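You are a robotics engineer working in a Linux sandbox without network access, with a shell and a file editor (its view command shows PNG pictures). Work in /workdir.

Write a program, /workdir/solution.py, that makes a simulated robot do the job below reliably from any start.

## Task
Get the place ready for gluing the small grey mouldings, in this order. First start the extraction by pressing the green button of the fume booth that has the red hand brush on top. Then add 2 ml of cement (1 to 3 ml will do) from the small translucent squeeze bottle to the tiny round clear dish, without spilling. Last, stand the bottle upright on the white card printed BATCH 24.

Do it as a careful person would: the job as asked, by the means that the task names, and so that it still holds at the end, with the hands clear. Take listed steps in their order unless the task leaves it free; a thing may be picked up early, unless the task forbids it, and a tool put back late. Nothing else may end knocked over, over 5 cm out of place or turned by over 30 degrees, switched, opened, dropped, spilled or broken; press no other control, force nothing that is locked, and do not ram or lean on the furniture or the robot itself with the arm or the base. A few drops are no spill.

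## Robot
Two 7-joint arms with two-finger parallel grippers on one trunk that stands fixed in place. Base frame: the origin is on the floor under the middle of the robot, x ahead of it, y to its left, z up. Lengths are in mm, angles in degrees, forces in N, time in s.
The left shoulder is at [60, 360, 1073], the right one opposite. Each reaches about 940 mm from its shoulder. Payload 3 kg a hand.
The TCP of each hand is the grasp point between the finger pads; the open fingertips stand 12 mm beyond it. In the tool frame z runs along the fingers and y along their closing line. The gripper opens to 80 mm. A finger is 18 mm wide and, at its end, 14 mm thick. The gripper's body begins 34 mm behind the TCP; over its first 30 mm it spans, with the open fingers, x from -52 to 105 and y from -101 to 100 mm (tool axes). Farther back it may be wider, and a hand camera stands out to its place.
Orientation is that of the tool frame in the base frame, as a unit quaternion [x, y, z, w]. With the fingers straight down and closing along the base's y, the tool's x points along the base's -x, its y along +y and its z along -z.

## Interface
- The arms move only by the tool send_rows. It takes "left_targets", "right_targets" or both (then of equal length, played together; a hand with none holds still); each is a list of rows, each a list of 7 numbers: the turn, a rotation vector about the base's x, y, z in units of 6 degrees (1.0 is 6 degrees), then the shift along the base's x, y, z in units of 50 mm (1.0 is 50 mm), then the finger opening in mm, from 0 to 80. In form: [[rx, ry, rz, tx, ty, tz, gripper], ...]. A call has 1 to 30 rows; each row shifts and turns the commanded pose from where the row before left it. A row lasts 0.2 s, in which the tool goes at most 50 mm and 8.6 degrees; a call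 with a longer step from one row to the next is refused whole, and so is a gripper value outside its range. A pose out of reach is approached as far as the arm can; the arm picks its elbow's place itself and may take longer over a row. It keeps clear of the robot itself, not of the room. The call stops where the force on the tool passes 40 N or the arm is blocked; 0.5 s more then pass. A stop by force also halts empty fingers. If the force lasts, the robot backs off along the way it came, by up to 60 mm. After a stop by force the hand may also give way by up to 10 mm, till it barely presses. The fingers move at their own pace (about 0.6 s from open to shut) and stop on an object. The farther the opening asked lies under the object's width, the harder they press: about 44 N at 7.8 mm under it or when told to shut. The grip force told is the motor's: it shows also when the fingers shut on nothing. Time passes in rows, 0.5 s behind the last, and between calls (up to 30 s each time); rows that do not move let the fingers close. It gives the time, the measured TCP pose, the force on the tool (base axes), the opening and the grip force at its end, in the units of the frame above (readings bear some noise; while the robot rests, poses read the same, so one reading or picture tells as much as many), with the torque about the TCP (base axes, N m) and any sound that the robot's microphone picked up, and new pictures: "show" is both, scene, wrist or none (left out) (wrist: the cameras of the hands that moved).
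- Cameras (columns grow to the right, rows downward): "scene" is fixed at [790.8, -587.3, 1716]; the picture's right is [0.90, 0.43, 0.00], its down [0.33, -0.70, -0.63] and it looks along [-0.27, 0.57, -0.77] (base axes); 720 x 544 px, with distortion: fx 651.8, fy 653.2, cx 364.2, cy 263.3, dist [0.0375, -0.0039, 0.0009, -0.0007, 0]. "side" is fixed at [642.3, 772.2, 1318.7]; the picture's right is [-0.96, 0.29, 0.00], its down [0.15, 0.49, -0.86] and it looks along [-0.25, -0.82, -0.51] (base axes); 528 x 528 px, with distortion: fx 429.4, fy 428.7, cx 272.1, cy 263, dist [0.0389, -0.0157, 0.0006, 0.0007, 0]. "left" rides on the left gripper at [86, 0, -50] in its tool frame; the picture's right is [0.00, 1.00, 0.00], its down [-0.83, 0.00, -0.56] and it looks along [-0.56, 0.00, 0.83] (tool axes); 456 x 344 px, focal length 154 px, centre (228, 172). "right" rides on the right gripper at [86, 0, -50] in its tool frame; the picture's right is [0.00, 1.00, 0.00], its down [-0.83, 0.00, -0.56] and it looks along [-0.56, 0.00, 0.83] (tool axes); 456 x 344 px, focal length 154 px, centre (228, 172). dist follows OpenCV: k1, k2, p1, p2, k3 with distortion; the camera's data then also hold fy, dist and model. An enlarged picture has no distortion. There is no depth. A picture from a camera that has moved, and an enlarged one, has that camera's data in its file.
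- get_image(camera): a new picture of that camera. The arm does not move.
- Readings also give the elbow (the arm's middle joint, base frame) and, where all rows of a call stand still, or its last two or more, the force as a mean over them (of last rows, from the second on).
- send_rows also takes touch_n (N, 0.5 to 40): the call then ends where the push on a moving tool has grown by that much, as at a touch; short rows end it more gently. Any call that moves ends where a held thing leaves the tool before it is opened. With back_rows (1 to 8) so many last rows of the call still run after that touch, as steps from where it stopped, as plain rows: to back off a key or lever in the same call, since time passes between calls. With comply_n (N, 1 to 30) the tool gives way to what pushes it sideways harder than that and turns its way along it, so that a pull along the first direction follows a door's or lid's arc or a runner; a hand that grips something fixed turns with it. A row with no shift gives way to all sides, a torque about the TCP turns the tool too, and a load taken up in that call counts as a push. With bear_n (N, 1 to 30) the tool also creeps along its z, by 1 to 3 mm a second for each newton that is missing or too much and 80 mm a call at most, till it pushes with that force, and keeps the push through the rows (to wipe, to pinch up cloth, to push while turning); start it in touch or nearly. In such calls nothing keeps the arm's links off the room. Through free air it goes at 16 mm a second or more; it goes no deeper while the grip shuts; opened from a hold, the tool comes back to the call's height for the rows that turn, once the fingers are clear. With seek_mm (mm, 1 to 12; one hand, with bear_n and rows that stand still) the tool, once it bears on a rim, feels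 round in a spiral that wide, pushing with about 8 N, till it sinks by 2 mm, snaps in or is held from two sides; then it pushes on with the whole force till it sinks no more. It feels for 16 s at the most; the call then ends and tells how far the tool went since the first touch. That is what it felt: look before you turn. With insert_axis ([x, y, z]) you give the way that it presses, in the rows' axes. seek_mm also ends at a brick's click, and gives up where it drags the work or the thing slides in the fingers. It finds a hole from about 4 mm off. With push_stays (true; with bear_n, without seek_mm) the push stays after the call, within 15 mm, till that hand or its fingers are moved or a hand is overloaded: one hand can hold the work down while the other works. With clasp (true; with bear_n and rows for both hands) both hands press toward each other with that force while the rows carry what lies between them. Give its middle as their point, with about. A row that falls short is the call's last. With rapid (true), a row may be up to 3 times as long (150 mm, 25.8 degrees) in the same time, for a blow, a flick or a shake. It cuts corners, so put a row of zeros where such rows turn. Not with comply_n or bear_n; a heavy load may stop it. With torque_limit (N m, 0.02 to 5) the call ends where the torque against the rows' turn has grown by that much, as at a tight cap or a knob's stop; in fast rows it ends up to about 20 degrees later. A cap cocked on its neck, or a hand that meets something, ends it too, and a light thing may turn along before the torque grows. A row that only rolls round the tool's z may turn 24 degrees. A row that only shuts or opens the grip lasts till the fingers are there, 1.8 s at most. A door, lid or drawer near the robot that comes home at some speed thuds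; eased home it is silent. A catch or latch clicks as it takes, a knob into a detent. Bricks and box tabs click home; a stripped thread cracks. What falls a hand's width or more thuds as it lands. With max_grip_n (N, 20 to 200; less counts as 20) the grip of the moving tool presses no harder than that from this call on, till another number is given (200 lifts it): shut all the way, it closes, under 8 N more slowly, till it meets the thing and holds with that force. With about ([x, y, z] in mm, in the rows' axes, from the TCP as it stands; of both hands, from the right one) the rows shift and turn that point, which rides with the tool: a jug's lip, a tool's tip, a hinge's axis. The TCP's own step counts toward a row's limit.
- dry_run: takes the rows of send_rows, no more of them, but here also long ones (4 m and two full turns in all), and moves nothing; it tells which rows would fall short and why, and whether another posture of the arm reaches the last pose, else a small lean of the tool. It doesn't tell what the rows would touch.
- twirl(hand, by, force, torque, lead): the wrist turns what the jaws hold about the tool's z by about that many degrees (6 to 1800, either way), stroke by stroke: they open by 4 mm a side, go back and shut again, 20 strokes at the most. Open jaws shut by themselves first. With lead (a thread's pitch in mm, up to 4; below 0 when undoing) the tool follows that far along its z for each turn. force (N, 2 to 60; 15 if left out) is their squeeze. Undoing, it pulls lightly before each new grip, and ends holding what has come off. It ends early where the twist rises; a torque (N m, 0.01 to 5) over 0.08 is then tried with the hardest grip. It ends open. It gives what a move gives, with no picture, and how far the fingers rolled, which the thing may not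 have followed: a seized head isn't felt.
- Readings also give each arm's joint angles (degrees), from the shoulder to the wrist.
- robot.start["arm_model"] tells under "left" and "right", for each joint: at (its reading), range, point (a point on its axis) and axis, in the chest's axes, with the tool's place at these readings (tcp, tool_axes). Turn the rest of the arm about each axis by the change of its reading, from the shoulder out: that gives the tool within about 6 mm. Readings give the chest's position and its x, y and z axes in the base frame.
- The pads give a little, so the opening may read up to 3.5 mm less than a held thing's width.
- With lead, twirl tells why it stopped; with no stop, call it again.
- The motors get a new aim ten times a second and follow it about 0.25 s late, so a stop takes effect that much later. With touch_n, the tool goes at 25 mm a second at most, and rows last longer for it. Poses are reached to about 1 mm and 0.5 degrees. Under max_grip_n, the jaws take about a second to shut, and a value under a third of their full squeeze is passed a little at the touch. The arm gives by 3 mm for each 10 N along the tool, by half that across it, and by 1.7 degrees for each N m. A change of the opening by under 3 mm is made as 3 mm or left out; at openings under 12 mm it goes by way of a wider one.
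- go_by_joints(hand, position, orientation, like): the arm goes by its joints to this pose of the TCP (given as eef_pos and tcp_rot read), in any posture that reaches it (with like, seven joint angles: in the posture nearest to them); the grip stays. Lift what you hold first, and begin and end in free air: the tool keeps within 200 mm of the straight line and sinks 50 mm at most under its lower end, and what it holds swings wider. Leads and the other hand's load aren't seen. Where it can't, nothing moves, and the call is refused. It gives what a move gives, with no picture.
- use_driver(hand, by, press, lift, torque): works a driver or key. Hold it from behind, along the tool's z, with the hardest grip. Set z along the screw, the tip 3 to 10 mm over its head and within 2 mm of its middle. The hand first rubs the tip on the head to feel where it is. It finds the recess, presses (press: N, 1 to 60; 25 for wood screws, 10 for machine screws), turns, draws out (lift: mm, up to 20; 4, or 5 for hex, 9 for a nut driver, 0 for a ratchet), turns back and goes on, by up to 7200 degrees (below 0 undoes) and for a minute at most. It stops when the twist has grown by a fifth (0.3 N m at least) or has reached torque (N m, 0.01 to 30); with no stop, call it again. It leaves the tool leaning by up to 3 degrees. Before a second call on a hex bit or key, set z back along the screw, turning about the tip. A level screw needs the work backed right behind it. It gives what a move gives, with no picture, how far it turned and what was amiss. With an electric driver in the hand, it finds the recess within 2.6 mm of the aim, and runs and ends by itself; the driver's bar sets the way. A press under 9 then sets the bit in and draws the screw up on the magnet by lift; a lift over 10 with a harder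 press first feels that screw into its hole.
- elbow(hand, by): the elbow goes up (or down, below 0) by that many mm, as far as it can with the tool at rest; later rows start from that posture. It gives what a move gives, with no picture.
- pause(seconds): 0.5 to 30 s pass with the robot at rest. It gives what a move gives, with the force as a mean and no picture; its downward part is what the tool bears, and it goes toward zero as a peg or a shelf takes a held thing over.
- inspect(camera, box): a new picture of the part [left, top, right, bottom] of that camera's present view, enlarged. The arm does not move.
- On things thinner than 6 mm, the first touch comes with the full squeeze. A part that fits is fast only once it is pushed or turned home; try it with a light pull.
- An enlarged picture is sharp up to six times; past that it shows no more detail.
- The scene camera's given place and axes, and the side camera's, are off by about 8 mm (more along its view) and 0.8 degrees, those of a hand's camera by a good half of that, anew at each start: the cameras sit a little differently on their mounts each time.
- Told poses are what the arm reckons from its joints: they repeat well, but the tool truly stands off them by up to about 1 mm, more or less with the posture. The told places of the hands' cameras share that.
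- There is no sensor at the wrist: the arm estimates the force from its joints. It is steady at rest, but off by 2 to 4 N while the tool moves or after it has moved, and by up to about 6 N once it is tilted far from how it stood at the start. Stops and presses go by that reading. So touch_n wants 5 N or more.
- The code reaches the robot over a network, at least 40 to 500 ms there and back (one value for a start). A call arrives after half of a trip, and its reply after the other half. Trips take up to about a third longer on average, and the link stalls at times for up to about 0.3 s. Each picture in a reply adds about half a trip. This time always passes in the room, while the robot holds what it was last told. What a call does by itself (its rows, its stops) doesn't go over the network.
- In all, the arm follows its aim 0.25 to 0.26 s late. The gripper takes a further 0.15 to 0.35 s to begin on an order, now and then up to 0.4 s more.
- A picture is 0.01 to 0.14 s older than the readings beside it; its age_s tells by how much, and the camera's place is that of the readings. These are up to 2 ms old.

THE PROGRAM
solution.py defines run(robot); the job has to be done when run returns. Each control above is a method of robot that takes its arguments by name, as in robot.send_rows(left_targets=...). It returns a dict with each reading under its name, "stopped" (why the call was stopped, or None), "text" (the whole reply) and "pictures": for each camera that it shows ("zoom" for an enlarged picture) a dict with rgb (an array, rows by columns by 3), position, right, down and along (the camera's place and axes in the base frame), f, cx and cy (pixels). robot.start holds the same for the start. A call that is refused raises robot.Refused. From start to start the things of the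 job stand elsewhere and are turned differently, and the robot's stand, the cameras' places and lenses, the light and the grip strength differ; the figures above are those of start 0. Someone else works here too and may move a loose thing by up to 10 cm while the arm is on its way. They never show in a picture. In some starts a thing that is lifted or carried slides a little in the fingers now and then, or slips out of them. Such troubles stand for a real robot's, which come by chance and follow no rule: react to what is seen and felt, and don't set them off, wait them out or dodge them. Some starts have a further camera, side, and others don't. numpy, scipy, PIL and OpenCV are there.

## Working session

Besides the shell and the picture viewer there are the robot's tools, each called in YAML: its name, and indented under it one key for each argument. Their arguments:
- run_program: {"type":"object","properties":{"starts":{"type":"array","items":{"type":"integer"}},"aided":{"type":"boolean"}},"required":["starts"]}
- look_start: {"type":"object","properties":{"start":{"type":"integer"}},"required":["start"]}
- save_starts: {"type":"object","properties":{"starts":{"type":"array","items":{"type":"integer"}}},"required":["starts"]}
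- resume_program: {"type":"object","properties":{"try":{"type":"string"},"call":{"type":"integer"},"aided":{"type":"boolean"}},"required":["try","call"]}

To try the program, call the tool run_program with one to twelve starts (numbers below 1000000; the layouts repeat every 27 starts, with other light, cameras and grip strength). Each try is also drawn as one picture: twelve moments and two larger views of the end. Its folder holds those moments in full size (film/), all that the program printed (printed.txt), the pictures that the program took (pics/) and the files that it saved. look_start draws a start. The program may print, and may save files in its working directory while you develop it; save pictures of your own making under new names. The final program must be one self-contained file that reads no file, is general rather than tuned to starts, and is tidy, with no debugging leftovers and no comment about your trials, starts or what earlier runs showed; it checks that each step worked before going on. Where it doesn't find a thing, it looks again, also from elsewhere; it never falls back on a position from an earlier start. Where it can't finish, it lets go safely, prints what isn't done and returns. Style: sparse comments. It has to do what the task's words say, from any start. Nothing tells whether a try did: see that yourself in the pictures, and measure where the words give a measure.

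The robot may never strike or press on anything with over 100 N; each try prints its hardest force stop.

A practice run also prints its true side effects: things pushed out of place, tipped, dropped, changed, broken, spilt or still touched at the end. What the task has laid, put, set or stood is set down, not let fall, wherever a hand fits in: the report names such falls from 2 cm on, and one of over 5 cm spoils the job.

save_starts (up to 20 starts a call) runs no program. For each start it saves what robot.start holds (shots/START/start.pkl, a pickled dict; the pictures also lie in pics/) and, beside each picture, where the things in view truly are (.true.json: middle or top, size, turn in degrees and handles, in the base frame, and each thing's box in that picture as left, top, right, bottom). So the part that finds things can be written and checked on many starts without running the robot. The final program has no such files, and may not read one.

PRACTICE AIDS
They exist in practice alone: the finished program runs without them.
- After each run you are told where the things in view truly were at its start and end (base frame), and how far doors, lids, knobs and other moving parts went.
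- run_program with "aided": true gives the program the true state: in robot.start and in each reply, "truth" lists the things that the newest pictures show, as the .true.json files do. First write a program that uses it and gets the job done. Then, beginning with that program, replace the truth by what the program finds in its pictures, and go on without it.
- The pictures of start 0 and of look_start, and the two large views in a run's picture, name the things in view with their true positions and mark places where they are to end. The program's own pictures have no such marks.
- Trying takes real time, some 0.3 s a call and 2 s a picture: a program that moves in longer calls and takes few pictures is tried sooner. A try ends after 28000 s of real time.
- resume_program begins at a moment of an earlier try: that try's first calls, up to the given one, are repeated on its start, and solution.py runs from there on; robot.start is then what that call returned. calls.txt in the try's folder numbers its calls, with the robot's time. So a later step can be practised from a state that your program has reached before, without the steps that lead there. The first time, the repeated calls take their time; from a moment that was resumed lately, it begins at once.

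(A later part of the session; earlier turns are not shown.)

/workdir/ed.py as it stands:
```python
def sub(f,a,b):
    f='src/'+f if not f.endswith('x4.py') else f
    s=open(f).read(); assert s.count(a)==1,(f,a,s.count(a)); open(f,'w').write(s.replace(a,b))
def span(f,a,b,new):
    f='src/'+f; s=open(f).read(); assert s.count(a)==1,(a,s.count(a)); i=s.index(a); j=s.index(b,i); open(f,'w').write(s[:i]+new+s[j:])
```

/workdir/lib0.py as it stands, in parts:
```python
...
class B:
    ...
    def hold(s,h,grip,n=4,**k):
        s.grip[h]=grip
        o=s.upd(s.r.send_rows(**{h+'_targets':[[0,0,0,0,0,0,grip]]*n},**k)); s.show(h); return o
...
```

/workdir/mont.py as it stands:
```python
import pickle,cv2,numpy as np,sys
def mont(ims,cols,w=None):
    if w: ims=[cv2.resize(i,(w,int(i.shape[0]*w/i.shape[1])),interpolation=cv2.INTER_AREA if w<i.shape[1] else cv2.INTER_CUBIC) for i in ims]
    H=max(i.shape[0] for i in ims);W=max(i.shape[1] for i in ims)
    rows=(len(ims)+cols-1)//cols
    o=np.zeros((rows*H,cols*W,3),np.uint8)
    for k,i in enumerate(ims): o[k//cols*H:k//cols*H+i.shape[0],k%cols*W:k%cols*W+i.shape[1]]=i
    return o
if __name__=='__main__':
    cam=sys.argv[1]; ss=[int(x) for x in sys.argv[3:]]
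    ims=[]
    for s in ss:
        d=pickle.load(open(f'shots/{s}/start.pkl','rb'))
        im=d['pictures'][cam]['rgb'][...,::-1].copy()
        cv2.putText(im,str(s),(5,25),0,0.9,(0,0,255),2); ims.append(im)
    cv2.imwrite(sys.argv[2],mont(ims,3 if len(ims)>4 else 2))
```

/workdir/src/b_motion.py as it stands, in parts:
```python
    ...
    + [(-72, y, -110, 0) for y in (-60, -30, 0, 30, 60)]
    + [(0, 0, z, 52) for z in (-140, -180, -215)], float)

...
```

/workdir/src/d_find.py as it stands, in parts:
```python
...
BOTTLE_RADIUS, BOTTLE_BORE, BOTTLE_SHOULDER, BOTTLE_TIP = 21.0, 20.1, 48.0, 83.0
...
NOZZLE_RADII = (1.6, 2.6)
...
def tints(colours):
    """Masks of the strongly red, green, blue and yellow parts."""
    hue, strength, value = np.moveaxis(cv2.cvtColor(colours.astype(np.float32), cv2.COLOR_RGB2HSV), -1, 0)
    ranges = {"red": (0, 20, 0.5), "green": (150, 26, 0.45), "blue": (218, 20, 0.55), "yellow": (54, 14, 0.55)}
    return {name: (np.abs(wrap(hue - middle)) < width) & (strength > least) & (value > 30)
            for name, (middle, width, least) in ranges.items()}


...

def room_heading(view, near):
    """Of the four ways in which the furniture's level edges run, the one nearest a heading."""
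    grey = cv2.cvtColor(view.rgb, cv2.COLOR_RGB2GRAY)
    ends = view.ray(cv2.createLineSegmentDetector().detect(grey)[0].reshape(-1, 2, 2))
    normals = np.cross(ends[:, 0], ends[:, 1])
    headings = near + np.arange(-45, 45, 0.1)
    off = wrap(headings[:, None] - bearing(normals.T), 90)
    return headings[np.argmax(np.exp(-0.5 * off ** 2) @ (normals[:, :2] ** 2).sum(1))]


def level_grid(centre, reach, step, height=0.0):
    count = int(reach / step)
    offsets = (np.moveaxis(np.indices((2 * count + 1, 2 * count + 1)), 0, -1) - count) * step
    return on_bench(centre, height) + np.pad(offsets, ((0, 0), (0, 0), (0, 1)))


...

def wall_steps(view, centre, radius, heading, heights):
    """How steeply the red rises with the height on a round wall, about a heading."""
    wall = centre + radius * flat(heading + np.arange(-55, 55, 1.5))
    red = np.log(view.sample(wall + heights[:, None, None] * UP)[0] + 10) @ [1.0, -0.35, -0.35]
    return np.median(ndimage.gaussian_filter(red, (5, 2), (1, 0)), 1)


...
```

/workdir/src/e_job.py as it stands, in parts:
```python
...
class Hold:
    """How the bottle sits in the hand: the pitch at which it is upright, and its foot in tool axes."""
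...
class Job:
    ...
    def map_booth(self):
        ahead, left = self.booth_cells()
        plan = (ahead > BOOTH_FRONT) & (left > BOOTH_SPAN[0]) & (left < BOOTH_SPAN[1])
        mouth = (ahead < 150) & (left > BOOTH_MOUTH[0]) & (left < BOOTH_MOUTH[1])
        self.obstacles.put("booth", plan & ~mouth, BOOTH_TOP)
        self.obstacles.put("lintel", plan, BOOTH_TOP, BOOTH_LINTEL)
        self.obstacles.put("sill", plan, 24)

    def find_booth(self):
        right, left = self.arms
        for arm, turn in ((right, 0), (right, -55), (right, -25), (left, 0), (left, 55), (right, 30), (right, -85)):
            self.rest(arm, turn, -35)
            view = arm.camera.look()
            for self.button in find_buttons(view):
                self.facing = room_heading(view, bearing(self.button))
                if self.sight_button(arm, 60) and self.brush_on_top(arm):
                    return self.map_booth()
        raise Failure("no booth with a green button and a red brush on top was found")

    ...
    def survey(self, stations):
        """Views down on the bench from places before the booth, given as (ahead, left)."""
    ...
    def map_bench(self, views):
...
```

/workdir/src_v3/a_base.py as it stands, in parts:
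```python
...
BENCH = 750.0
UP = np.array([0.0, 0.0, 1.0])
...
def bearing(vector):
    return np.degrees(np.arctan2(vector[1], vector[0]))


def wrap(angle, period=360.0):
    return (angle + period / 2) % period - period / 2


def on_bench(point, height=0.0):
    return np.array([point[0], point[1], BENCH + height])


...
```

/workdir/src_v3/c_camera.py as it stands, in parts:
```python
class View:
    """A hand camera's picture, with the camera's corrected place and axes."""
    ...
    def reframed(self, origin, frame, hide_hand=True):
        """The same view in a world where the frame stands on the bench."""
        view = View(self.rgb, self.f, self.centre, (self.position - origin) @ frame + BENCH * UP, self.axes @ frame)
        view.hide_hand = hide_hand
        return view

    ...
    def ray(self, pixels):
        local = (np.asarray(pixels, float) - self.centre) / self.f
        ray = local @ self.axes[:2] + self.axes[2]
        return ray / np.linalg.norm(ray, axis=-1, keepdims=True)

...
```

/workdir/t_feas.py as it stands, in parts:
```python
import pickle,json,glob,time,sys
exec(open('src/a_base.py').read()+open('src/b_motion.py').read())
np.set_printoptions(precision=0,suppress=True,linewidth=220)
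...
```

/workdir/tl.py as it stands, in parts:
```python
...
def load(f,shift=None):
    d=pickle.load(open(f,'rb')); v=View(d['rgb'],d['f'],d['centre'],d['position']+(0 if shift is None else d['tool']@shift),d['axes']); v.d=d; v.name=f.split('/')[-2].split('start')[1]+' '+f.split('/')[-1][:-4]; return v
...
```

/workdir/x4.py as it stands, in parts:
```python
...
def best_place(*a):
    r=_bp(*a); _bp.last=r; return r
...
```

```bash
cd /workdir && sed -n 290,560p src/e_job.py; echo -------; cat dev.py; echo ------; cat x4.py; cat ed.py; cat build.py; cat tl.py
```

```text
        """Whether the thing is seen where it was; if not, its new place is found."""
        expected = self.places[name]
        if not self.sight(name, expected):
            self.search(name)
            return False
        return gap(self.places[name], expected) <= tolerance

    # Handling the bottle

    def with_bottle(self, action):
        """Take the bottle if need be and do the action; after a slide or a slip, take it anew and go on."""
        for _ in range(6):
            try:
                try:
                    if not self.arm.hold:
                        self.pick_up()
                    return action()
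                except Slid:
                    self.stand_aside()
            except Slipped:
                self.let_go()
                self.search("bottle")
        raise Failure("the bottle kept slipping")

    def let_go(self):
        self.arm.hold = None
        self.arm.fingers(OPEN, 5)

    def check_hold(self, limit=7.0):
        """Note how the bottle sits in the hand, and see that it has not slid since it was taken."""
        arm = self.arm
        hold = arm.hold.measured(arm) or arm.hold.measured(arm)
        if hold is None:
            raise Slid("the bottle is not seen in the fingers")
        arm.hold = hold
        if self.taken.shift_to(hold) > limit or abs(arm.read("opening") - self.pump.width) > 2:
            raise Slid("the bottle moved in the fingers")

    def carry(self, way):
        """Follow the way in short legs, so that a bottle which has slid is not dragged far."""
        arm = self.arm
        path = arm.path(way, 20, 6)
        feet = np.vstack([arm.pose, path])
        feet = feet[:, :3] + attitude(feet[:, 3], feet[:, 4]) @ arm.hold.foot
        travel = np.cumsum(np.linalg.norm(np.diff(feet, axis=0), axis=1))
        for leg in np.split(path, np.flatnonzero(np.diff(travel // 45)) + 1):
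            arm.go(leg, step=25)
            self.check_hold()

    def pick_up(self):
        arm = self.arm
        grips = [(heading, *grip) for heading in HEADINGS for grip in GRIPS]
        bonus = [-8.0 * (grip[1:] != GRIPS[0]) for grip in grips]
        for _ in range(5):
            index, way, _ = arm.choose([grasp_route(self.places["bottle"], *grip) for grip in grips], bonus, skip=("bottle",))
            arm.go(way)
            if not self.still_there("bottle", 8):
                continue
            place = self.places["bottle"]
            if self.tilt is None:
                self.plan_tilt(fill_level(self.view, place))
            route = grasp_route(place, way[-1, 3], *grips[index][1:])
            arm.go(route[1:], step=15)
            planned = Hold(arm.pose[4], (place - arm.read("eef_pos")) @ arm.tool)
            seen = planned.measured(arm)
            if seen is None or planned.shift_to(seen) > 7 or abs(seen.bias) > 4:
                arm.go(route[1::-1], step=15)
                continue
            arm.hold = self.taken = seen
            self.obstacles.layers.pop("bottle")
            arm.fingers(SHUT, 8, max_grip_n=FIRM)
            self.pump = Pump(arm)
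            arm.go([arm.pose + [0, 0, CARRY, 0, 0]], step=10)
            return self.check_hold()
        raise Failure("the bottle could not be picked up")

    def stand_aside(self):
        """Stand the bottle where it has come down, or on the nearest bare spot back toward its old place."""
        arm = self.arm
        if arm.read("opening") < 12:
            raise Slipped("the fingers are empty")
        foot, home = arm.hold.place(arm), self.places["bottle"]
        tilt = arm.hold.pitch - arm.pose[4]
        if foot[2] < BENCH + 10 and abs(tilt) < 18:
            return self.lower(on_bench(foot), arm.pose[3], tilt)
        spots = np.linspace(on_bench(foot), home, 8)
        bare = self.obstacles.distance(spots, ("clutter", "dish", "tray", "bin", "sill")) > BOTTLE_RADIUS + 10
        spot = next((spot for spot in spots[bare] if gap(spot, self.places["card"]) > 100), home)
        index, way, _ = arm.choose([set_route(arm.hold, spot, *option)[1:] for option in STANCES], STANCE_BONUS, carry_leads, ["clutter"])
        arm.go(way, step=25, turn=6)
        self.lower(spot, way[-1, 3], STANCES[index][1])

    def lower(self, point, heading, tilt):
        """Set the bottle down by touch, draw back, and see where it stands."""
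        arm = self.arm
        for force in (7, 10, 14):
            arm.go([set_route(arm.hold, point, heading, tilt)[-1] - [0, 0, 7, 0, 0]], step=2, touch_n=force)
            arm.hold = arm.hold.measured(arm) or arm.hold
            if arm.pose[2] < set_route(arm.hold, point, heading, tilt)[-1][2]:
                break
        self.let_go()
        arm.go([arm.pose + [*(up * UP - back * flat(heading)), 0, 0] for back, up in ((36, 22), (100, 40))], step=15)
        if not self.sight("bottle", point):
            self.search("bottle")

    # The cement

    def add_cement(self):
        self.arm = min(self.arms, key=lambda a: gap(a.shoulder, self.booth_point(*BENCH_MIDDLE)))
        views = self.survey(STATIONS[0])
        if not views:
            raise Failure("the bench could not be looked over")
        self.map_bench(views)
        for name in KINDS:
            self.search(name, views)
        for _ in range(3):
            self.with_bottle(self.pour)
            if not self.gauged:
                self.with_bottle(self.put_back)
                self.count_by_fill()
            if self.given >= LEAST_DOSE:
                return
        raise Failure(f"only about {self.given:.1f} ml were added")

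    def put_back(self):
        arm, home = self.arm, self.places["bottle"]
        index, way, _ = arm.choose([set_route(arm.hold, home, *option)[1:] for option in STANCES], STANCE_BONUS, carry_leads)
        self.carry(way)
        self.lower(home, way[-1, 3], STANCES[index][1])

    def count_by_fill(self):
        """Where the dish didn't show what it got, see what the standing bottle has lost."""
        self.link.call("pause", seconds=4)
        fill = self.fill and self.sight("bottle", self.places["bottle"]) and fill_level(self.view, self.places["bottle"])
        if fill:
            self.given, self.gauged = (self.fill - fill) * BOTTLE_ML_PER_MM, True

    def plan_tilt(self, fill):
        """Begin with the nozzle barely covered, or well short of that if the fill wasn't seen."""
        off = (fill or USUAL_FILL) - USUAL_FILL
        off -= np.clip(off / 2, -0.3, 0.3)  # partly the reading's noise
        self.fill, self.cover = fill, USUAL_COVER - off * BOTTLE_ML_PER_MM / ML_PER_DEGREE
        self.tilt = self.cover - (0.0 if fill else 2.0)

    def plan_pour(self):
        """The way to the dish, the poses over it and the nozzle's lift; in a tight spot, from a finer choice."""
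        arm, tilts = self.arm, (90, self.cover, max(self.cover, self.tilt) + 2)
        for step, swings, lifts in ((15, (0, -35, 35), (0, 4, 8)), (5, (0, -35, 35, -70, 70), (2, 5, 8, 12))):
            options = [(heading + swing, heading, lift) for heading in range(0, 360, step) for swing in swings for lift in lifts]
            plans = [pour_route(arm.hold, self.places["dish"], *option, tilts) for option in options]
            try:
                index, way, rest = arm.choose(plans, [-abs(a - b) / 12 - 2 * lift for a, b, lift in options],
                                              carry_leads, opening=self.pump.width)
                return way, rest, options[index][2]
            except NoWay:
                self.check_hold(limit=2.5)
        raise NoWay("the bottle cannot be brought over the dish")

    def pour(self):
        arm = self.arm
        for _ in range(8):
            if self.given >= ENOUGH:
                return
            hold = arm.hold
            way, rest, lift = self.plan_pour()
            come, heading = way[-1, 3], rest[-1, 3]
            self.carry(way)
            arm.go(rest[:2], step=15, turn=5)
            self.check_hold()
            if hold.shift_to(arm.hold) > 4 or not self.still_there("dish", 6):
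                continue
            route = pour_route(arm.hold, self.places["dish"], come, heading, lift)
            arm.go(route[2:], step=10, turn=4)
            self.dose(heading, lift)
            arm.go(route[-2::-1], step=10, turn=5)
            self.check_hold()
        raise Failure(f"only about {self.given:.1f} ml were added")

    def dose(self, heading, lift):
        """Count each dip by the level in the dish, or where that doesn't show, by its stroke and tilt."""
        arm, planned, before = self.arm, self.arm.hold, self.given
        first = self.gauged and self.read_dish()
        for _ in range(10):
            eased = self.pump.ease()
            seen = arm.hold.measured(arm)
            if seen is None or planned.shift_to(seen) > 3:
                arm.fingers(SHUT, 6)
                return
            arm.hold = seen
            stroke = ML_PER_NEWTON * max(self.dip(heading, lift) - eased, 0)
            expected = np.clip(ML_PER_DEGREE * (self.tilt - self.cover) - self.pumped, 0, stroke)
            self.pumped += expected
            level = first and self.read_dish()
            shown = before + (level - first) * DISH_ML_PER_MM if level else -np.inf
            self.gauged = shown > self.pumped - 1.2
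            self.given = shown if self.gauged else self.given + expected
            if self.given >= ENOUGH:
                return

    def dip(self, heading, lift):
        """Squeeze with the nozzle covered by no more than the dose, as cement may run on by itself."""
        arm = self.arm
        tilted = partial(over_dish, arm.hold, self.places["dish"], heading, lift)
        tilt = min(self.tilt + 0.6, self.cover + (self.pumped + DOSE + 0.2 - self.given) / ML_PER_DEGREE)
        arm.go([tilted(tilt - 9), tilted(tilt - 3)], step=6, turn=3)
        arm.go([tilted(tilt)], turn=0.8)
        self.tilt = arm.hold.pitch - arm.pose[4]
        force = arm.fingers(SHUT, 10)
        arm.go([tilted(tilt - 9), tilted(DRY_TILT)], step=6, turn=3)
        return force

    def read_dish(self):
        dish = self.places["dish"]
        self.link.call("pause", seconds=2.5)
        return dish_level(self.arm.camera.look(around(dish, DISH_RADIUS + 7, high=DISH_TOP)), dish)

    # The card

    def stand_bottle(self):
        for _ in range(3):
            self.with_bottle(self.set_on_card)
            if gap(self.places["bottle"], self.places["card"]) < 15:
                return self.rest(self.arm)
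        raise Failure("the bottle did not stay on the middle of the card")

    def set_on_card(self):
        arm = self.arm
        for _ in range(5):
            plans = [set_route(arm.hold, self.places["card"] + CARD_TOP * UP, *option) for option in STANCES]
            index, way, _ = arm.choose(plans, STANCE_BONUS, carry_leads)
            hold = arm.hold
            self.carry(way)
            if hold.shift_to(arm.hold) < 4 and self.still_there("card", 8):
                stance = self.places["card"] + CARD_TOP * UP, way[-1, 3], STANCES[index][1]
                self.carry(set_route(arm.hold, *stance)[1:2])
                return self.lower(*stance)
        raise Failure("the card did not stay in its place")

    def give_up(self):
        """Stand the bottle down if it is held, let go, and take the hand away."""
        for action in [self.stand_aside] * bool(self.arm.hold) + [self.let_go, partial(self.rest, self.arm)]:
            try:
                action()
            except Failure as failure:
                print(f"While clearing the hand: {failure}.")


def run(robot):
    job = Job(robot)
    steps = [("starting the extraction", job.start_extraction), ("adding the cement", job.add_cement),
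             ("standing the bottle on the card", job.stand_bottle)]
    for index, (_, step) in enumerate(steps):
        try:
            step()
        except Failure as failure:
            print(f"Not done: {', '.join(name for name, _ in steps[index:])}; {failure}.")
            return job.give_up()
    print(f"Done: the extraction is on, about {job.given:.1f} ml were added, and the bottle stands on the card.")
-------


import pickle as _pk
np.set_printoptions(precision=1, suppress=True, linewidth=200)
TRUTH = {}
_call = Link.call
def _note(reply):
    T = reply.get('truth') or []
    for t in (T['things'] if isinstance(T, dict) else T): TRUTH[t['name']] = t
def _call2(self, control, **a):
    r = _call(self, control, **a); _note(r); return r
Link.call = _call2
def thing(k):
    for n, t in TRUTH.items():
        if k in n: return t
_N = [0]
def keep(name, view, arm=None, **more):
    _N[0] += 1
    d = dict(rgb=view.rgb, position=view.position, axes=view.axes, f=view.f, centre=view.centre, truth={k: thing(k) for k in ('green start button of the left', 'bottle', 'dish', 'card')}, **more)
    if arm: d.update(tcp=arm.read('eef_pos'), tool=arm.tool, opening=float(arm.read('opening')), side=arm.side)
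    _pk.dump(d, open(f'{_N[0]:02d}_{name}.pkl', 'wb'))
------
# logging wrappers round the real program (works aided or not)
LOG=[]
def _t(s): return f"{s.link.state['time']:.0f}"
_look=Camera.look
def look(s,points=None): s.last=v=_look(s,points); return v
Camera.look=look
_bp=best_place
def best_place(*a):
    r=_bp(*a); _bp.last=r; return r
_sight=Job.sight
def sight(s,name,near):
    ok=_sight(s,name,near); sc,p=_bp.last; t=thing(name); keep(name,s.arm.camera.last,s.arm,near=near,score=sc,place=p)
    print(f"{_t(s)} {name[0]}{'' if ok else ' NO'} {sc:.2f}", f"e{gap(p,t['centre']):.1f}" if t else p[:2], f"d{gap(p,near):.0f}" if gap(p,near)>6 else '',end='| '); return ok
Job.sight=sight
_meas=Hold.measured
def measured(s,arm):
    h=_meas(s,arm); keep('hold',arm.camera.last,arm,hold=(s.pitch,s.foot))
    print('h NO|' if h is None else f"h{s.shift_to(h):.1f} p{h.pitch:.0f} {h.foot}|" if s.shift_to(h)>2.5 else f'j{h.pitch-s.pitch:+.1f} ' if len(h.readings)==1 else '.',end=''); return h
Hold.measured=measured
_surv=Job.survey
def survey(s,st):
    vs=_surv(s,st); [keep('survey',v,s.arm) for v in vs]; print('survey',end='| '); return vs
Job.survey=survey
_fing=Arm.fingers
def fingers(s,o,rows=4,**k):
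    f=_fing(s,o,rows,**k)
    if s.hold: print(f'{f:.1f}' if o==0 else f'({f:.1f})',end=' ')
    return f
Arm.fingers=fingers
_sq=Job.dose
def dose(s,*t):
    print('\nDOSE h%.0f l%d'%t,'cover %.1f'%s.cover,end=' '); _sq(s,*t); print(f"given {s.given:.2f}/{s.pumped:.2f}",end='| ')
Job.dose=dose
_go=Arm.go
def go(s,route,step=40.,turn=7.,**k):
    st={a:b for a,b in s.link.state.items() if a!='pictures'}; p0=s.pose; q0=s.read('joint angles')
    try: r=_go(s,route,step,turn,**k)
    except Failure as f:
        print('EXC',f,'from',p0,q0,'to',np.array(route)[-1],'at',s.pose,s.read('joint angles'),s.read('force'),s.read('opening'),end='| ')
        _pk.dump(dict(state=st,end={a:b for a,b in s.link.state.items() if a!='pictures'},route=route,start=s.link.robot.start,layers=s.obstacles.layers,places=JOB[0].places,side=s.side),open('exc%d.dat'%_N[0],'wb')); raise
    if step==2 and s.hold: print('touch' if r['stopped'] else 'notouch',f"{s.pose[2]-route[0][2]-2:.1f}",end='| ')
    return r
Arm.go=go
JOB=[]; _init=Job.__init__
def init(s,robot): _note(robot.start); _init(s,robot); JOB.append(s)
Job.__init__=init
_cal=Camera.calibrate
def calibrate(s):
    o=s.offset; ok=_cal(s)
    if not ok: print('CAL NO',end='| '); keep('pads',s.last,s.arm)
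    return ok
Camera.calibrate=calibrate
_cl=dish_level
def dish_level(v,dish):
    l=_cl(v,dish); s=JOB[0]; keep('level',v,s.arm,place=dish,tilt=s.tilt); print('t%.1f'%s.tilt,'L',l and round(l,1),end='| '); return l
_ch=Arm.choose
def choose(s,*a,**k):
    try: return _ch(s,*a,**k)
    except NoWay:
        if s.hold: _pk.dump(dict(state={k:v for k,v in s.link.state.items() if k!='pictures'},start=s.link.robot.start,layers=s.obstacles.layers,hold=s.hold.__dict__,places=JOB[0].places),open('noway.dat','wb')); print('NOWAY',end='| ')
        raise
Arm.choose=choose
_sa=Job.stand_aside
def stand_aside(s): print('ASIDE',end='| '); _sa(s)
Job.stand_aside=stand_aside
_fl=fill_level
def fill_level(v,p):
    f=_fl(v,p); print('FILL',f and round(f,2),end='| '); return f
_rest=Job.rest
def rest(s,arm,*a):
    if s.given>0 and s.fill and not arm.hold:
        g=s.given; s.count_by_fill(); print('byfill %.2f'%s.given,end='| '); s.given=g
    _rest(s,arm,*a)
Job.rest=rest
def sub(f,a,b):
    f='src/'+f if not f.endswith('x4.py') else f
    s=open(f).read(); assert s.count(a)==1,(f,a,s.count(a)); open(f,'w').write(s.replace(a,b))
def span(f,a,b,new):
    f='src/'+f; s=open(f).read(); assert s.count(a)==1,(a,s.count(a)); i=s.index(a); j=s.index(b,i); open(f,'w').write(s[:i]+new+s[j:])
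import sys,glob
s=''.join(open(f).read() for f in sorted(glob.glob('src/*.py')))
for f in sys.argv[1:]: s+='\n\n'+open(f).read()
open('solution.py','w').write(s); compile(s,'solution.py','exec')
import glob, pickle, sys, time
exec(''.join(open(f).read() for f in sorted(glob.glob('/workdir/src/*.py'))))
np.set_printoptions(precision=1,suppress=True,linewidth=220)
from mont import mont
def load(f,shift=None):
    d=pickle.load(open(f,'rb')); v=View(d['rgb'],d['f'],d['centre'],d['position']+(0 if shift is None else d['tool']@shift),d['axes']); v.d=d; v.name=f.split('/')[-2].split('start')[1]+' '+f.split('/')[-1][:-4]; return v
def show(ims,cols,w=None,out='view/a.png'): cv2.imwrite(out,mont([np.ascontiguousarray(i[...,::-1]) for i in ims],cols,w))
def label(im,t):
    im=np.ascontiguousarray(im); cv2.putText(im,t,(3,14),0,.5,(255,0,0),1); return im
_S={}
def cal(f):
    d=pickle.load(open(f,'rb')); run=f.rsplit('/',1)[0]; key=run,d['side']
    if key not in _S:
        _S[key]=None
        for g in sorted(glob.glob(run+'/*pads*.pkl')):
            v=load(g)
            if v.d['side']==d['side']: _S[key]=mount_shift(v,v.d['tcp'],v.d['tool']); break
    return load(f,_S[key])
def true(v,k): return on_bench(v.d['truth'][k]['centre'])
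```

```bash
cd /workdir && cp -r src src_v4 && ls runs | tail -30 && ls runs/049_start134 | head -80 && cat t_hp.py && cat t_rh.py && nproc
```

```text
045_start112
045_start113
045_start137
046_start111
046_start114
046_start116
046_start117
046_start118
046_start119
046_start120
046_start122
047_start118
048_start114
048_start121
048_start122
048_start123
048_start124
048_start125
048_start126
048_start127
049_start128
049_start129
049_start130
049_start131
049_start132
049_start133
049_start134
049_start135
050_start133
050_start134
01_survey.pkl
02_survey.pkl
03_bottle.pkl
04_card.pkl
05_dish.pkl
06_bottle.pkl
07_hold.pkl
08_hold.pkl
09_hold.pkl
10_hold.pkl
11_hold.pkl
12_hold.pkl
13_hold.pkl
14_hold.pkl
15_hold.pkl
16_hold.pkl
17_hold.pkl
18_hold.pkl
19_dish.pkl
20_level.pkl
21_hold.pkl
22_level.pkl
23_hold.pkl
24_level.pkl
25_hold.pkl
26_level.pkl
27_hold.pkl
28_hold.pkl
29_hold.pkl
30_hold.pkl
31_hold.pkl
32_hold.pkl
33_hold.pkl
34_hold.pkl
35_hold.pkl
36_card.pkl
37_hold.pkl
38_hold.pkl
39_hold.pkl
40_bottle.pkl
calls.txt
film
film.png
pics
printed.txt
solution.py
from tl import *
for run in sorted(sum([glob.glob(f'runs/{a}*') for a in sys.argv[1:]],[])):
    fs=sorted(glob.glob(run+'/*.pkl'),key=lambda f:int(f.split('/')[-1].split('_')[0])); s=run[5:]+' '; ref=None
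    for f in fs:
        if 'level' in f: s+='L '
        if 'card' in f and ref is not None: break
        if 'hold' not in f: continue
        v=load(f); d=v.d; h=Hold(*d['hold'],0)
        r=find_held(v.reframed(d['tcp']+d['tool']@h.foot,d['tool']@h.axes.T,hide_hand=False))
        if r is None: s+='None '; continue
        tip,sh=(h.foot+(p-BENCH*UP)@h.axes for p in r)
        pitch=np.degrees(np.arctan2(tip[0]-sh[0],sh[2]-tip[2]))
        cam=(v.position-d['tcp'])@d['tool']
        def ang(p): return np.degrees(np.arctan2(p[0]-cam[0],p[2]-cam[2]))
        if d['opening']>60: ref=h,tip,sh,pitch; s+=f"\n  open {h.pitch:.1f} cam {pitch:.1f}: "; continue
        a=[np.radians(ang(p)-ang(q))*np.linalg.norm(q-cam) for p,q in((tip,ref[1]),(sh,ref[2]))]
        s+=f"{a[0]:.1f}/{a[1]:.1f}/{pitch-ref[3]:.1f} "
    print(s)
from tl import *
import json
def rh(views, near, mode):
    headings = near + np.arange(-45, 45, 0.1); votes=0
    for view in views:
        grey = cv2.cvtColor(view.rgb, cv2.COLOR_RGB2GRAY)
        lines=cv2.createLineSegmentDetector().detect(grey)[0].reshape(-1, 2, 2)
        if mode>=1:
            m=tints(view.rgb); col=ndimage.binary_dilation(m['blue']|m['yellow'],iterations=int(view.f/30))
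            mid=np.clip(lines.mean(1),0,np.array(grey.shape[::-1])-1).astype(int)
            lines=lines[~col[mid[:,1],mid[:,0]]]
        ends = view.ray(lines)
        normals = np.cross(ends[:, 0], ends[:, 1])
        off = wrap(headings[:, None] - bearing(normals.T), 90)
        w=(normals[:, :2] ** 2).sum(1)
        if mode==2: w=np.sqrt(w)*(w>.05**2)
        votes=votes+np.exp(-0.5 * off ** 2) @ w
    return headings[np.argmax(votes)]
R=[]
for run in sorted(sum([glob.glob(f'runs/{a}_*') for a in sys.argv[1:]],[])):
    f=[f for f in sorted(glob.glob(run+'/pics/*_right.json')) if '000_' not in f]
    if not f: continue
    j=json.load(open(f[0])); v=View(cv2.imread(f[0][:-4]+'png')[...,::-1].copy(),j['f'],np.array([j['cx'],j['cy']])-.5,np.array(j['position']),np.array([j[k] for k in('right','down','along')]))
    sv=[load(g) for g in sorted(glob.glob(run+'/*survey.pkl'))][:2]
    R.append([rh([v],-10,m) for m in (0,1,2)]+[rh(sv,-10,m) for m in (0,1,2)]+[rh([v]+sv,-10,2)])
R=np.array(R); print(R.T); print(np.abs(R).max(0),R.std(0),R.mean(0))
2
```

```bash
cd /workdir && cat > t_fh.py <<'E'
from tl import *
from multiprocessing import Pool
def one(f):
    v=load(f); d=v.d; h=Hold(*d['hold'],0)
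    view=v.reframed(d['tcp']+d['tool']@h.foot,d['tool']@h.axes.T,hide_hand=False)
    def circles(height, radii, centre, reach, step):
        score, place = best_place(partial(round_scores, [(height, r) for r in radii]), view, centre, reach, step)
        return score, place + height * UP
    def nozzle(near, rises, reach, step):
        return max((circles(near[2] - BENCH + rise, NOZZLE_RADII, near, reach, step) for rise in rises), key=lambda f: f[0])
    expected = on_bench([0, 0], BOTTLE_TIP)
    guesses = expected, nozzle(expected, np.arange(-15, 10, 4), 20, 0.2)[1]
    out=[]
    for g in guesses:
        score,tip=nozzle(g, np.arange(-3.5, 4, 0.5), 6, 0.08)
        ro,sh=circles(tip[2] - BENCH - BOTTLE_TIP + BOTTLE_SHOULDER, [BOTTLE_BORE], tip, 38, 0.3)
        out.append([score,ro,*(tip-expected),*(sh-tip)[:2]])
    return f,d['opening'],np.array(out)
if __name__=='__main__':
    fs=sum([sorted(glob.glob(f'runs/{a}*/*hold.pkl')) for a in sys.argv[1:]],[])
    R=Pool(2).map(one,fs); pickle.dump(R,open('fh.dat','wb')); print(len(R))
E
time OMP_NUM_THREADS=1 python t_fh.py 048 049 050
```

```text
423
real	3m3.123s
user	5m43.205s
sys	0m16.745s
```

```bash
cd /workdir && cat > t_fh2.py <<'E'
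import pickle,numpy as np
np.set_printoptions(precision=2,suppress=True,linewidth=200)
R=pickle.load(open('fh.dat','rb'))
A=np.array([r[2] for r in R])
print('near score pct',np.percentile(A[:,0,0],[0,1,2,5,25,50]),'round',np.percentile(A[:,0,1],[0,1,2,5,25,50]))
for f,o,a in R:
    if np.linalg.norm(a[0,2:5]-a[1,2:5])>1.5 or a[0,0]<.42 or a[0,1]<.35 or np.abs(a[0,5:]).max()>3: print(f[5:],round(o),a[0],a[1])
E
python t_fh2.py
```

```text
near score pct [0.17 0.43 0.45 0.53 0.72 0.78] round [0.19 0.49 0.53 0.58 0.69 0.77]
048_start121/08_hold.pkl 40 [ 0.33  0.25 -1.78 -0.31 -3.5  -2.91  0.4 ] [  0.88   0.81  -0.59  -0.78 -18.5    0.22   0.05]
048_start127/33_hold.pkl 41 [ 0.74  0.73  0.    0.02  0.   -0.16 -0.12] [  0.67   0.44  14.78  -2.01 -17.   -15.28   0.01]
049_start128/27_hold.pkl 41 [ 0.69  0.74  4.33  0.    1.   -1.96  0.06] [ 0.85  0.67  4.88 -0.03 -0.5  -2.4   0.19]
049_start128/32_hold.pkl 40 [ 0.35  0.19 -2.65  1.04  3.5   0.95 -5.3 ] [  0.88   0.75   0.85   0.79 -18.5   -0.03  -0.23]
049_start131/53_hold.pkl 36 [ 0.19  0.19 -5.78  1.53  3.5   3.    2.63] [  0.65   0.58  -4.24   0.74 -18.5   -1.61  -0.43]
049_start134/37_hold.pkl 41 [ 0.66  0.64  0.    0.01  0.   -0.15  0.39] [  0.7    0.38  14.3    9.26 -18.5  -15.12 -10.46]
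049_start134/38_hold.pkl 41 [  0.17   0.45   2.32   5.94   1.5   -4.43 -17.04] [  0.34   0.43 -17.47  -9.52   8.5   11.63   0.65]
049_start134/39_hold.pkl 41 [ 0.63  0.76 -1.9   0.26  3.5   3.14  0.28] [ 0.63  0.78 -2.26  0.33  4.5   3.41  0.27]
```

```bash
cd /workdir && python - <<'E'
from ed import *
span('d_find.py','    expected = on_bench([0, 0], BOTTLE_TIP)\n','\n\ndef wall_steps','''    def bottle(guess):
        score, tip = nozzle(guess, np.arange(-3.5, 4, 0.5), 6, 0.08)
        roundness, shoulder = circles(tip[2] - BENCH - BOTTLE_TIP + BOTTLE_SHOULDER, [BOTTLE_BORE], tip, 38, 0.3)
        return score * roundness, (tip, shoulder)

    expected = on_bench([0, 0], BOTTLE_TIP)
    best = bottle(expected)
    if best[0] < 0.3:
        best = max(best, bottle(nozzle(expected, np.arange(-15, 10, 4), 20, 0.2)[1]), key=lambda f: f[0])
    return best[1] if best[0] > 0.16 else None
''')
E
python - <<'E'
import pickle,numpy as np
R=pickle.load(open('/workdir/fh.dat','rb'))
A=np.array([r[2] for r in R]); p=A[:,0,0]*A[:,0,1]
print(np.sort(p)[:25].round(2))
E
python t_rh.py 046 048 049 050
```

```text
[0.04 0.07 0.08 0.08 0.25 0.25 0.26 0.27 0.28 0.29 0.29 0.29 0.3  0.3
 0.31 0.31 0.31 0.31 0.32 0.32 0.32 0.33 0.33 0.33 0.34]
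[[-0.2 -0.6  0.   0.1  0.1 -0.4  0.  -0.5 -0.5  0.  -0.6  0.4  0.3 -0.2  0.  -0.4 -0.6  0.  -0.3 -1.4  0.3 -5.1 -0.5 -0.8 -5.  -0.5]
 [-0.2 -0.6  0.   0.1  0.1 -0.4  0.  -0.5 -0.5  0.  -0.6  0.4  0.2 -0.2 -0.1 -0.5 -0.6  0.1 -0.3 -1.5  0.3 -5.1 -0.5 -0.8  0.  -0.5]
 [-0.2 -0.6 -0.1  0.1  0.  -0.4  0.  -0.6 -0.4  0.  -0.7  0.3  0.2 -0.1  0.  -0.1 -0.6  0.  -0.3 -1.3  0.3  0.3 -0.5 -0.9  0.1 -0.5]
 [-0.3  0.2 -0.1 -0.1 -0.1  0.2 -0.1 -0.4  0.2  0.1 -0.4  0.1  0.6  0.  -0.3 -0.1  0.2 -0.1 -0.5 -0.3  0.2 -0.3 -0.8  0.4 -0.2 -0.8]
 [-0.3  0.2 -0.1 -0.1 -0.1  0.2 -0.1 -0.4  0.2  0.1 -0.4  0.1  0.6  0.  -0.3 -0.1  0.2 -0.1 -0.5 -0.3  0.2 -0.3 -0.8  0.3 -0.2 -0.8]
 [-0.3  0.2 -0.1 -0.1 -0.1  0.2 -0.1 -0.4  0.2  0.1 -0.4  0.1  0.6  0.  -0.3 -0.1  0.2 -0.1 -0.5 -0.3  0.2 -0.3 -0.8  0.4 -0.3 -0.8]
 [-0.3  0.  -0.1 -0.1 -0.1  0.1 -0.1 -0.5  0.   0.1 -0.5  0.2  0.5  0.  -0.3 -0.1  0.   0.  -0.5 -0.4  0.2 -0.2 -0.7  0.1 -0.2 -0.7]]
[5.1 5.1 1.3 0.8 0.8 0.8 0.7] [1.3 1.  0.4 0.3 0.3 0.3 0.3] [-0.6 -0.4 -0.2 -0.1 -0.1 -0.1 -0.1]
```

```bash
cd /workdir && python - <<'E'
from ed import *
span('d_find.py','def room_heading','\n\ndef level_grid','''def room_heading(views, near):
    """Of the four ways in which the furniture's level edges run, the one nearest a heading."""
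    headings, votes = near + np.arange(-45, 45, 0.1), 0.0
    for view in views:
        masks = tints(view.rgb)
        loose = ndimage.binary_dilation(masks["blue"] | masks["yellow"], iterations=int(view.f / 30))
        lines = cv2.createLineSegmentDetector().detect(cv2.cvtColor(view.rgb, cv2.COLOR_RGB2GRAY))[0].reshape(-1, 2, 2)
        ends = view.ray(lines[~ndimage.map_coordinates(loose, lines.mean(1).T[::-1], order=0)])
        normals = np.cross(ends[:, 0], ends[:, 1])
        lengths = np.linalg.norm(normals[:, :2], axis=1)
        off = wrap(headings[:, None] - bearing(normals.T), 90)
        votes = votes + np.exp(-0.5 * off ** 2) @ (lengths * (lengths > 0.05))
    return headings[np.argmax(votes)]
''')
sub('e_job.py','room_heading(view, bearing(self.button))','room_heading([view], bearing(self.button))')
sub('e_job.py','''        self.map_bench(views)
''','''        self.facing = room_heading(views, self.facing)
        self.map_booth()
        self.map_bench(views)
''')
sub('b_motion.py','[(0, 0, z, 52) for z in (-140, -180, -215)]','[(0, 0, z, 56) for z in (-140, -180, -215, -245)]')
E
cat > t_rh2.py <<'E'
from tl import *
import json
R=[]
for run in sorted(sum([glob.glob(f'runs/{a}_*') for a in sys.argv[1:]],[])):
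    f=[f for f in sorted(glob.glob(run+'/pics/*_right.json')) if '000_' not in f]
    if not f: continue
    j=json.load(open(f[0])); v=View(cv2.imread(f[0][:-4]+'png')[...,::-1].copy(),j['f'],np.array([j['cx'],j['cy']])-.5,np.array(j['position']),np.array([j[k] for k in('right','down','along')]))
    sv=[load(g) for g in sorted(glob.glob(run+'/*survey.pkl'))][:2]
    R.append([room_heading([v],-10),room_heading(sv,-10) if sv else np.nan])
R=np.array(R); print(R.T); print(np.abs(R).max(0),R.std(0),R.mean(0))
E
python t_rh2.py 044 045 046 048 049 050
```

```text
[[ 0.1  0.  -0.1 -0.3 -0.2 -0.6 -0.1  0.1  0.  -0.4  0.  -0.6 -0.4  0.  -0.7  0.3  0.1 -0.1  0.  -0.1 -0.6  0.  -0.3 -1.3  0.3  0.3 -0.5 -0.9  0.1 -0.5]
 [ 0.1  0.1 -0.2 -0.1 -0.3  0.2 -0.1 -0.1 -0.1  0.2 -0.1 -0.4  0.2  0.1 -0.4  0.1  0.6  0.  -0.3 -0.1  0.2 -0.1 -0.5 -0.3  0.2 -0.3 -0.8  0.4 -0.3 -0.8]]
[1.3 0.8] [0.4 0.3] [-0.2 -0.1]
```

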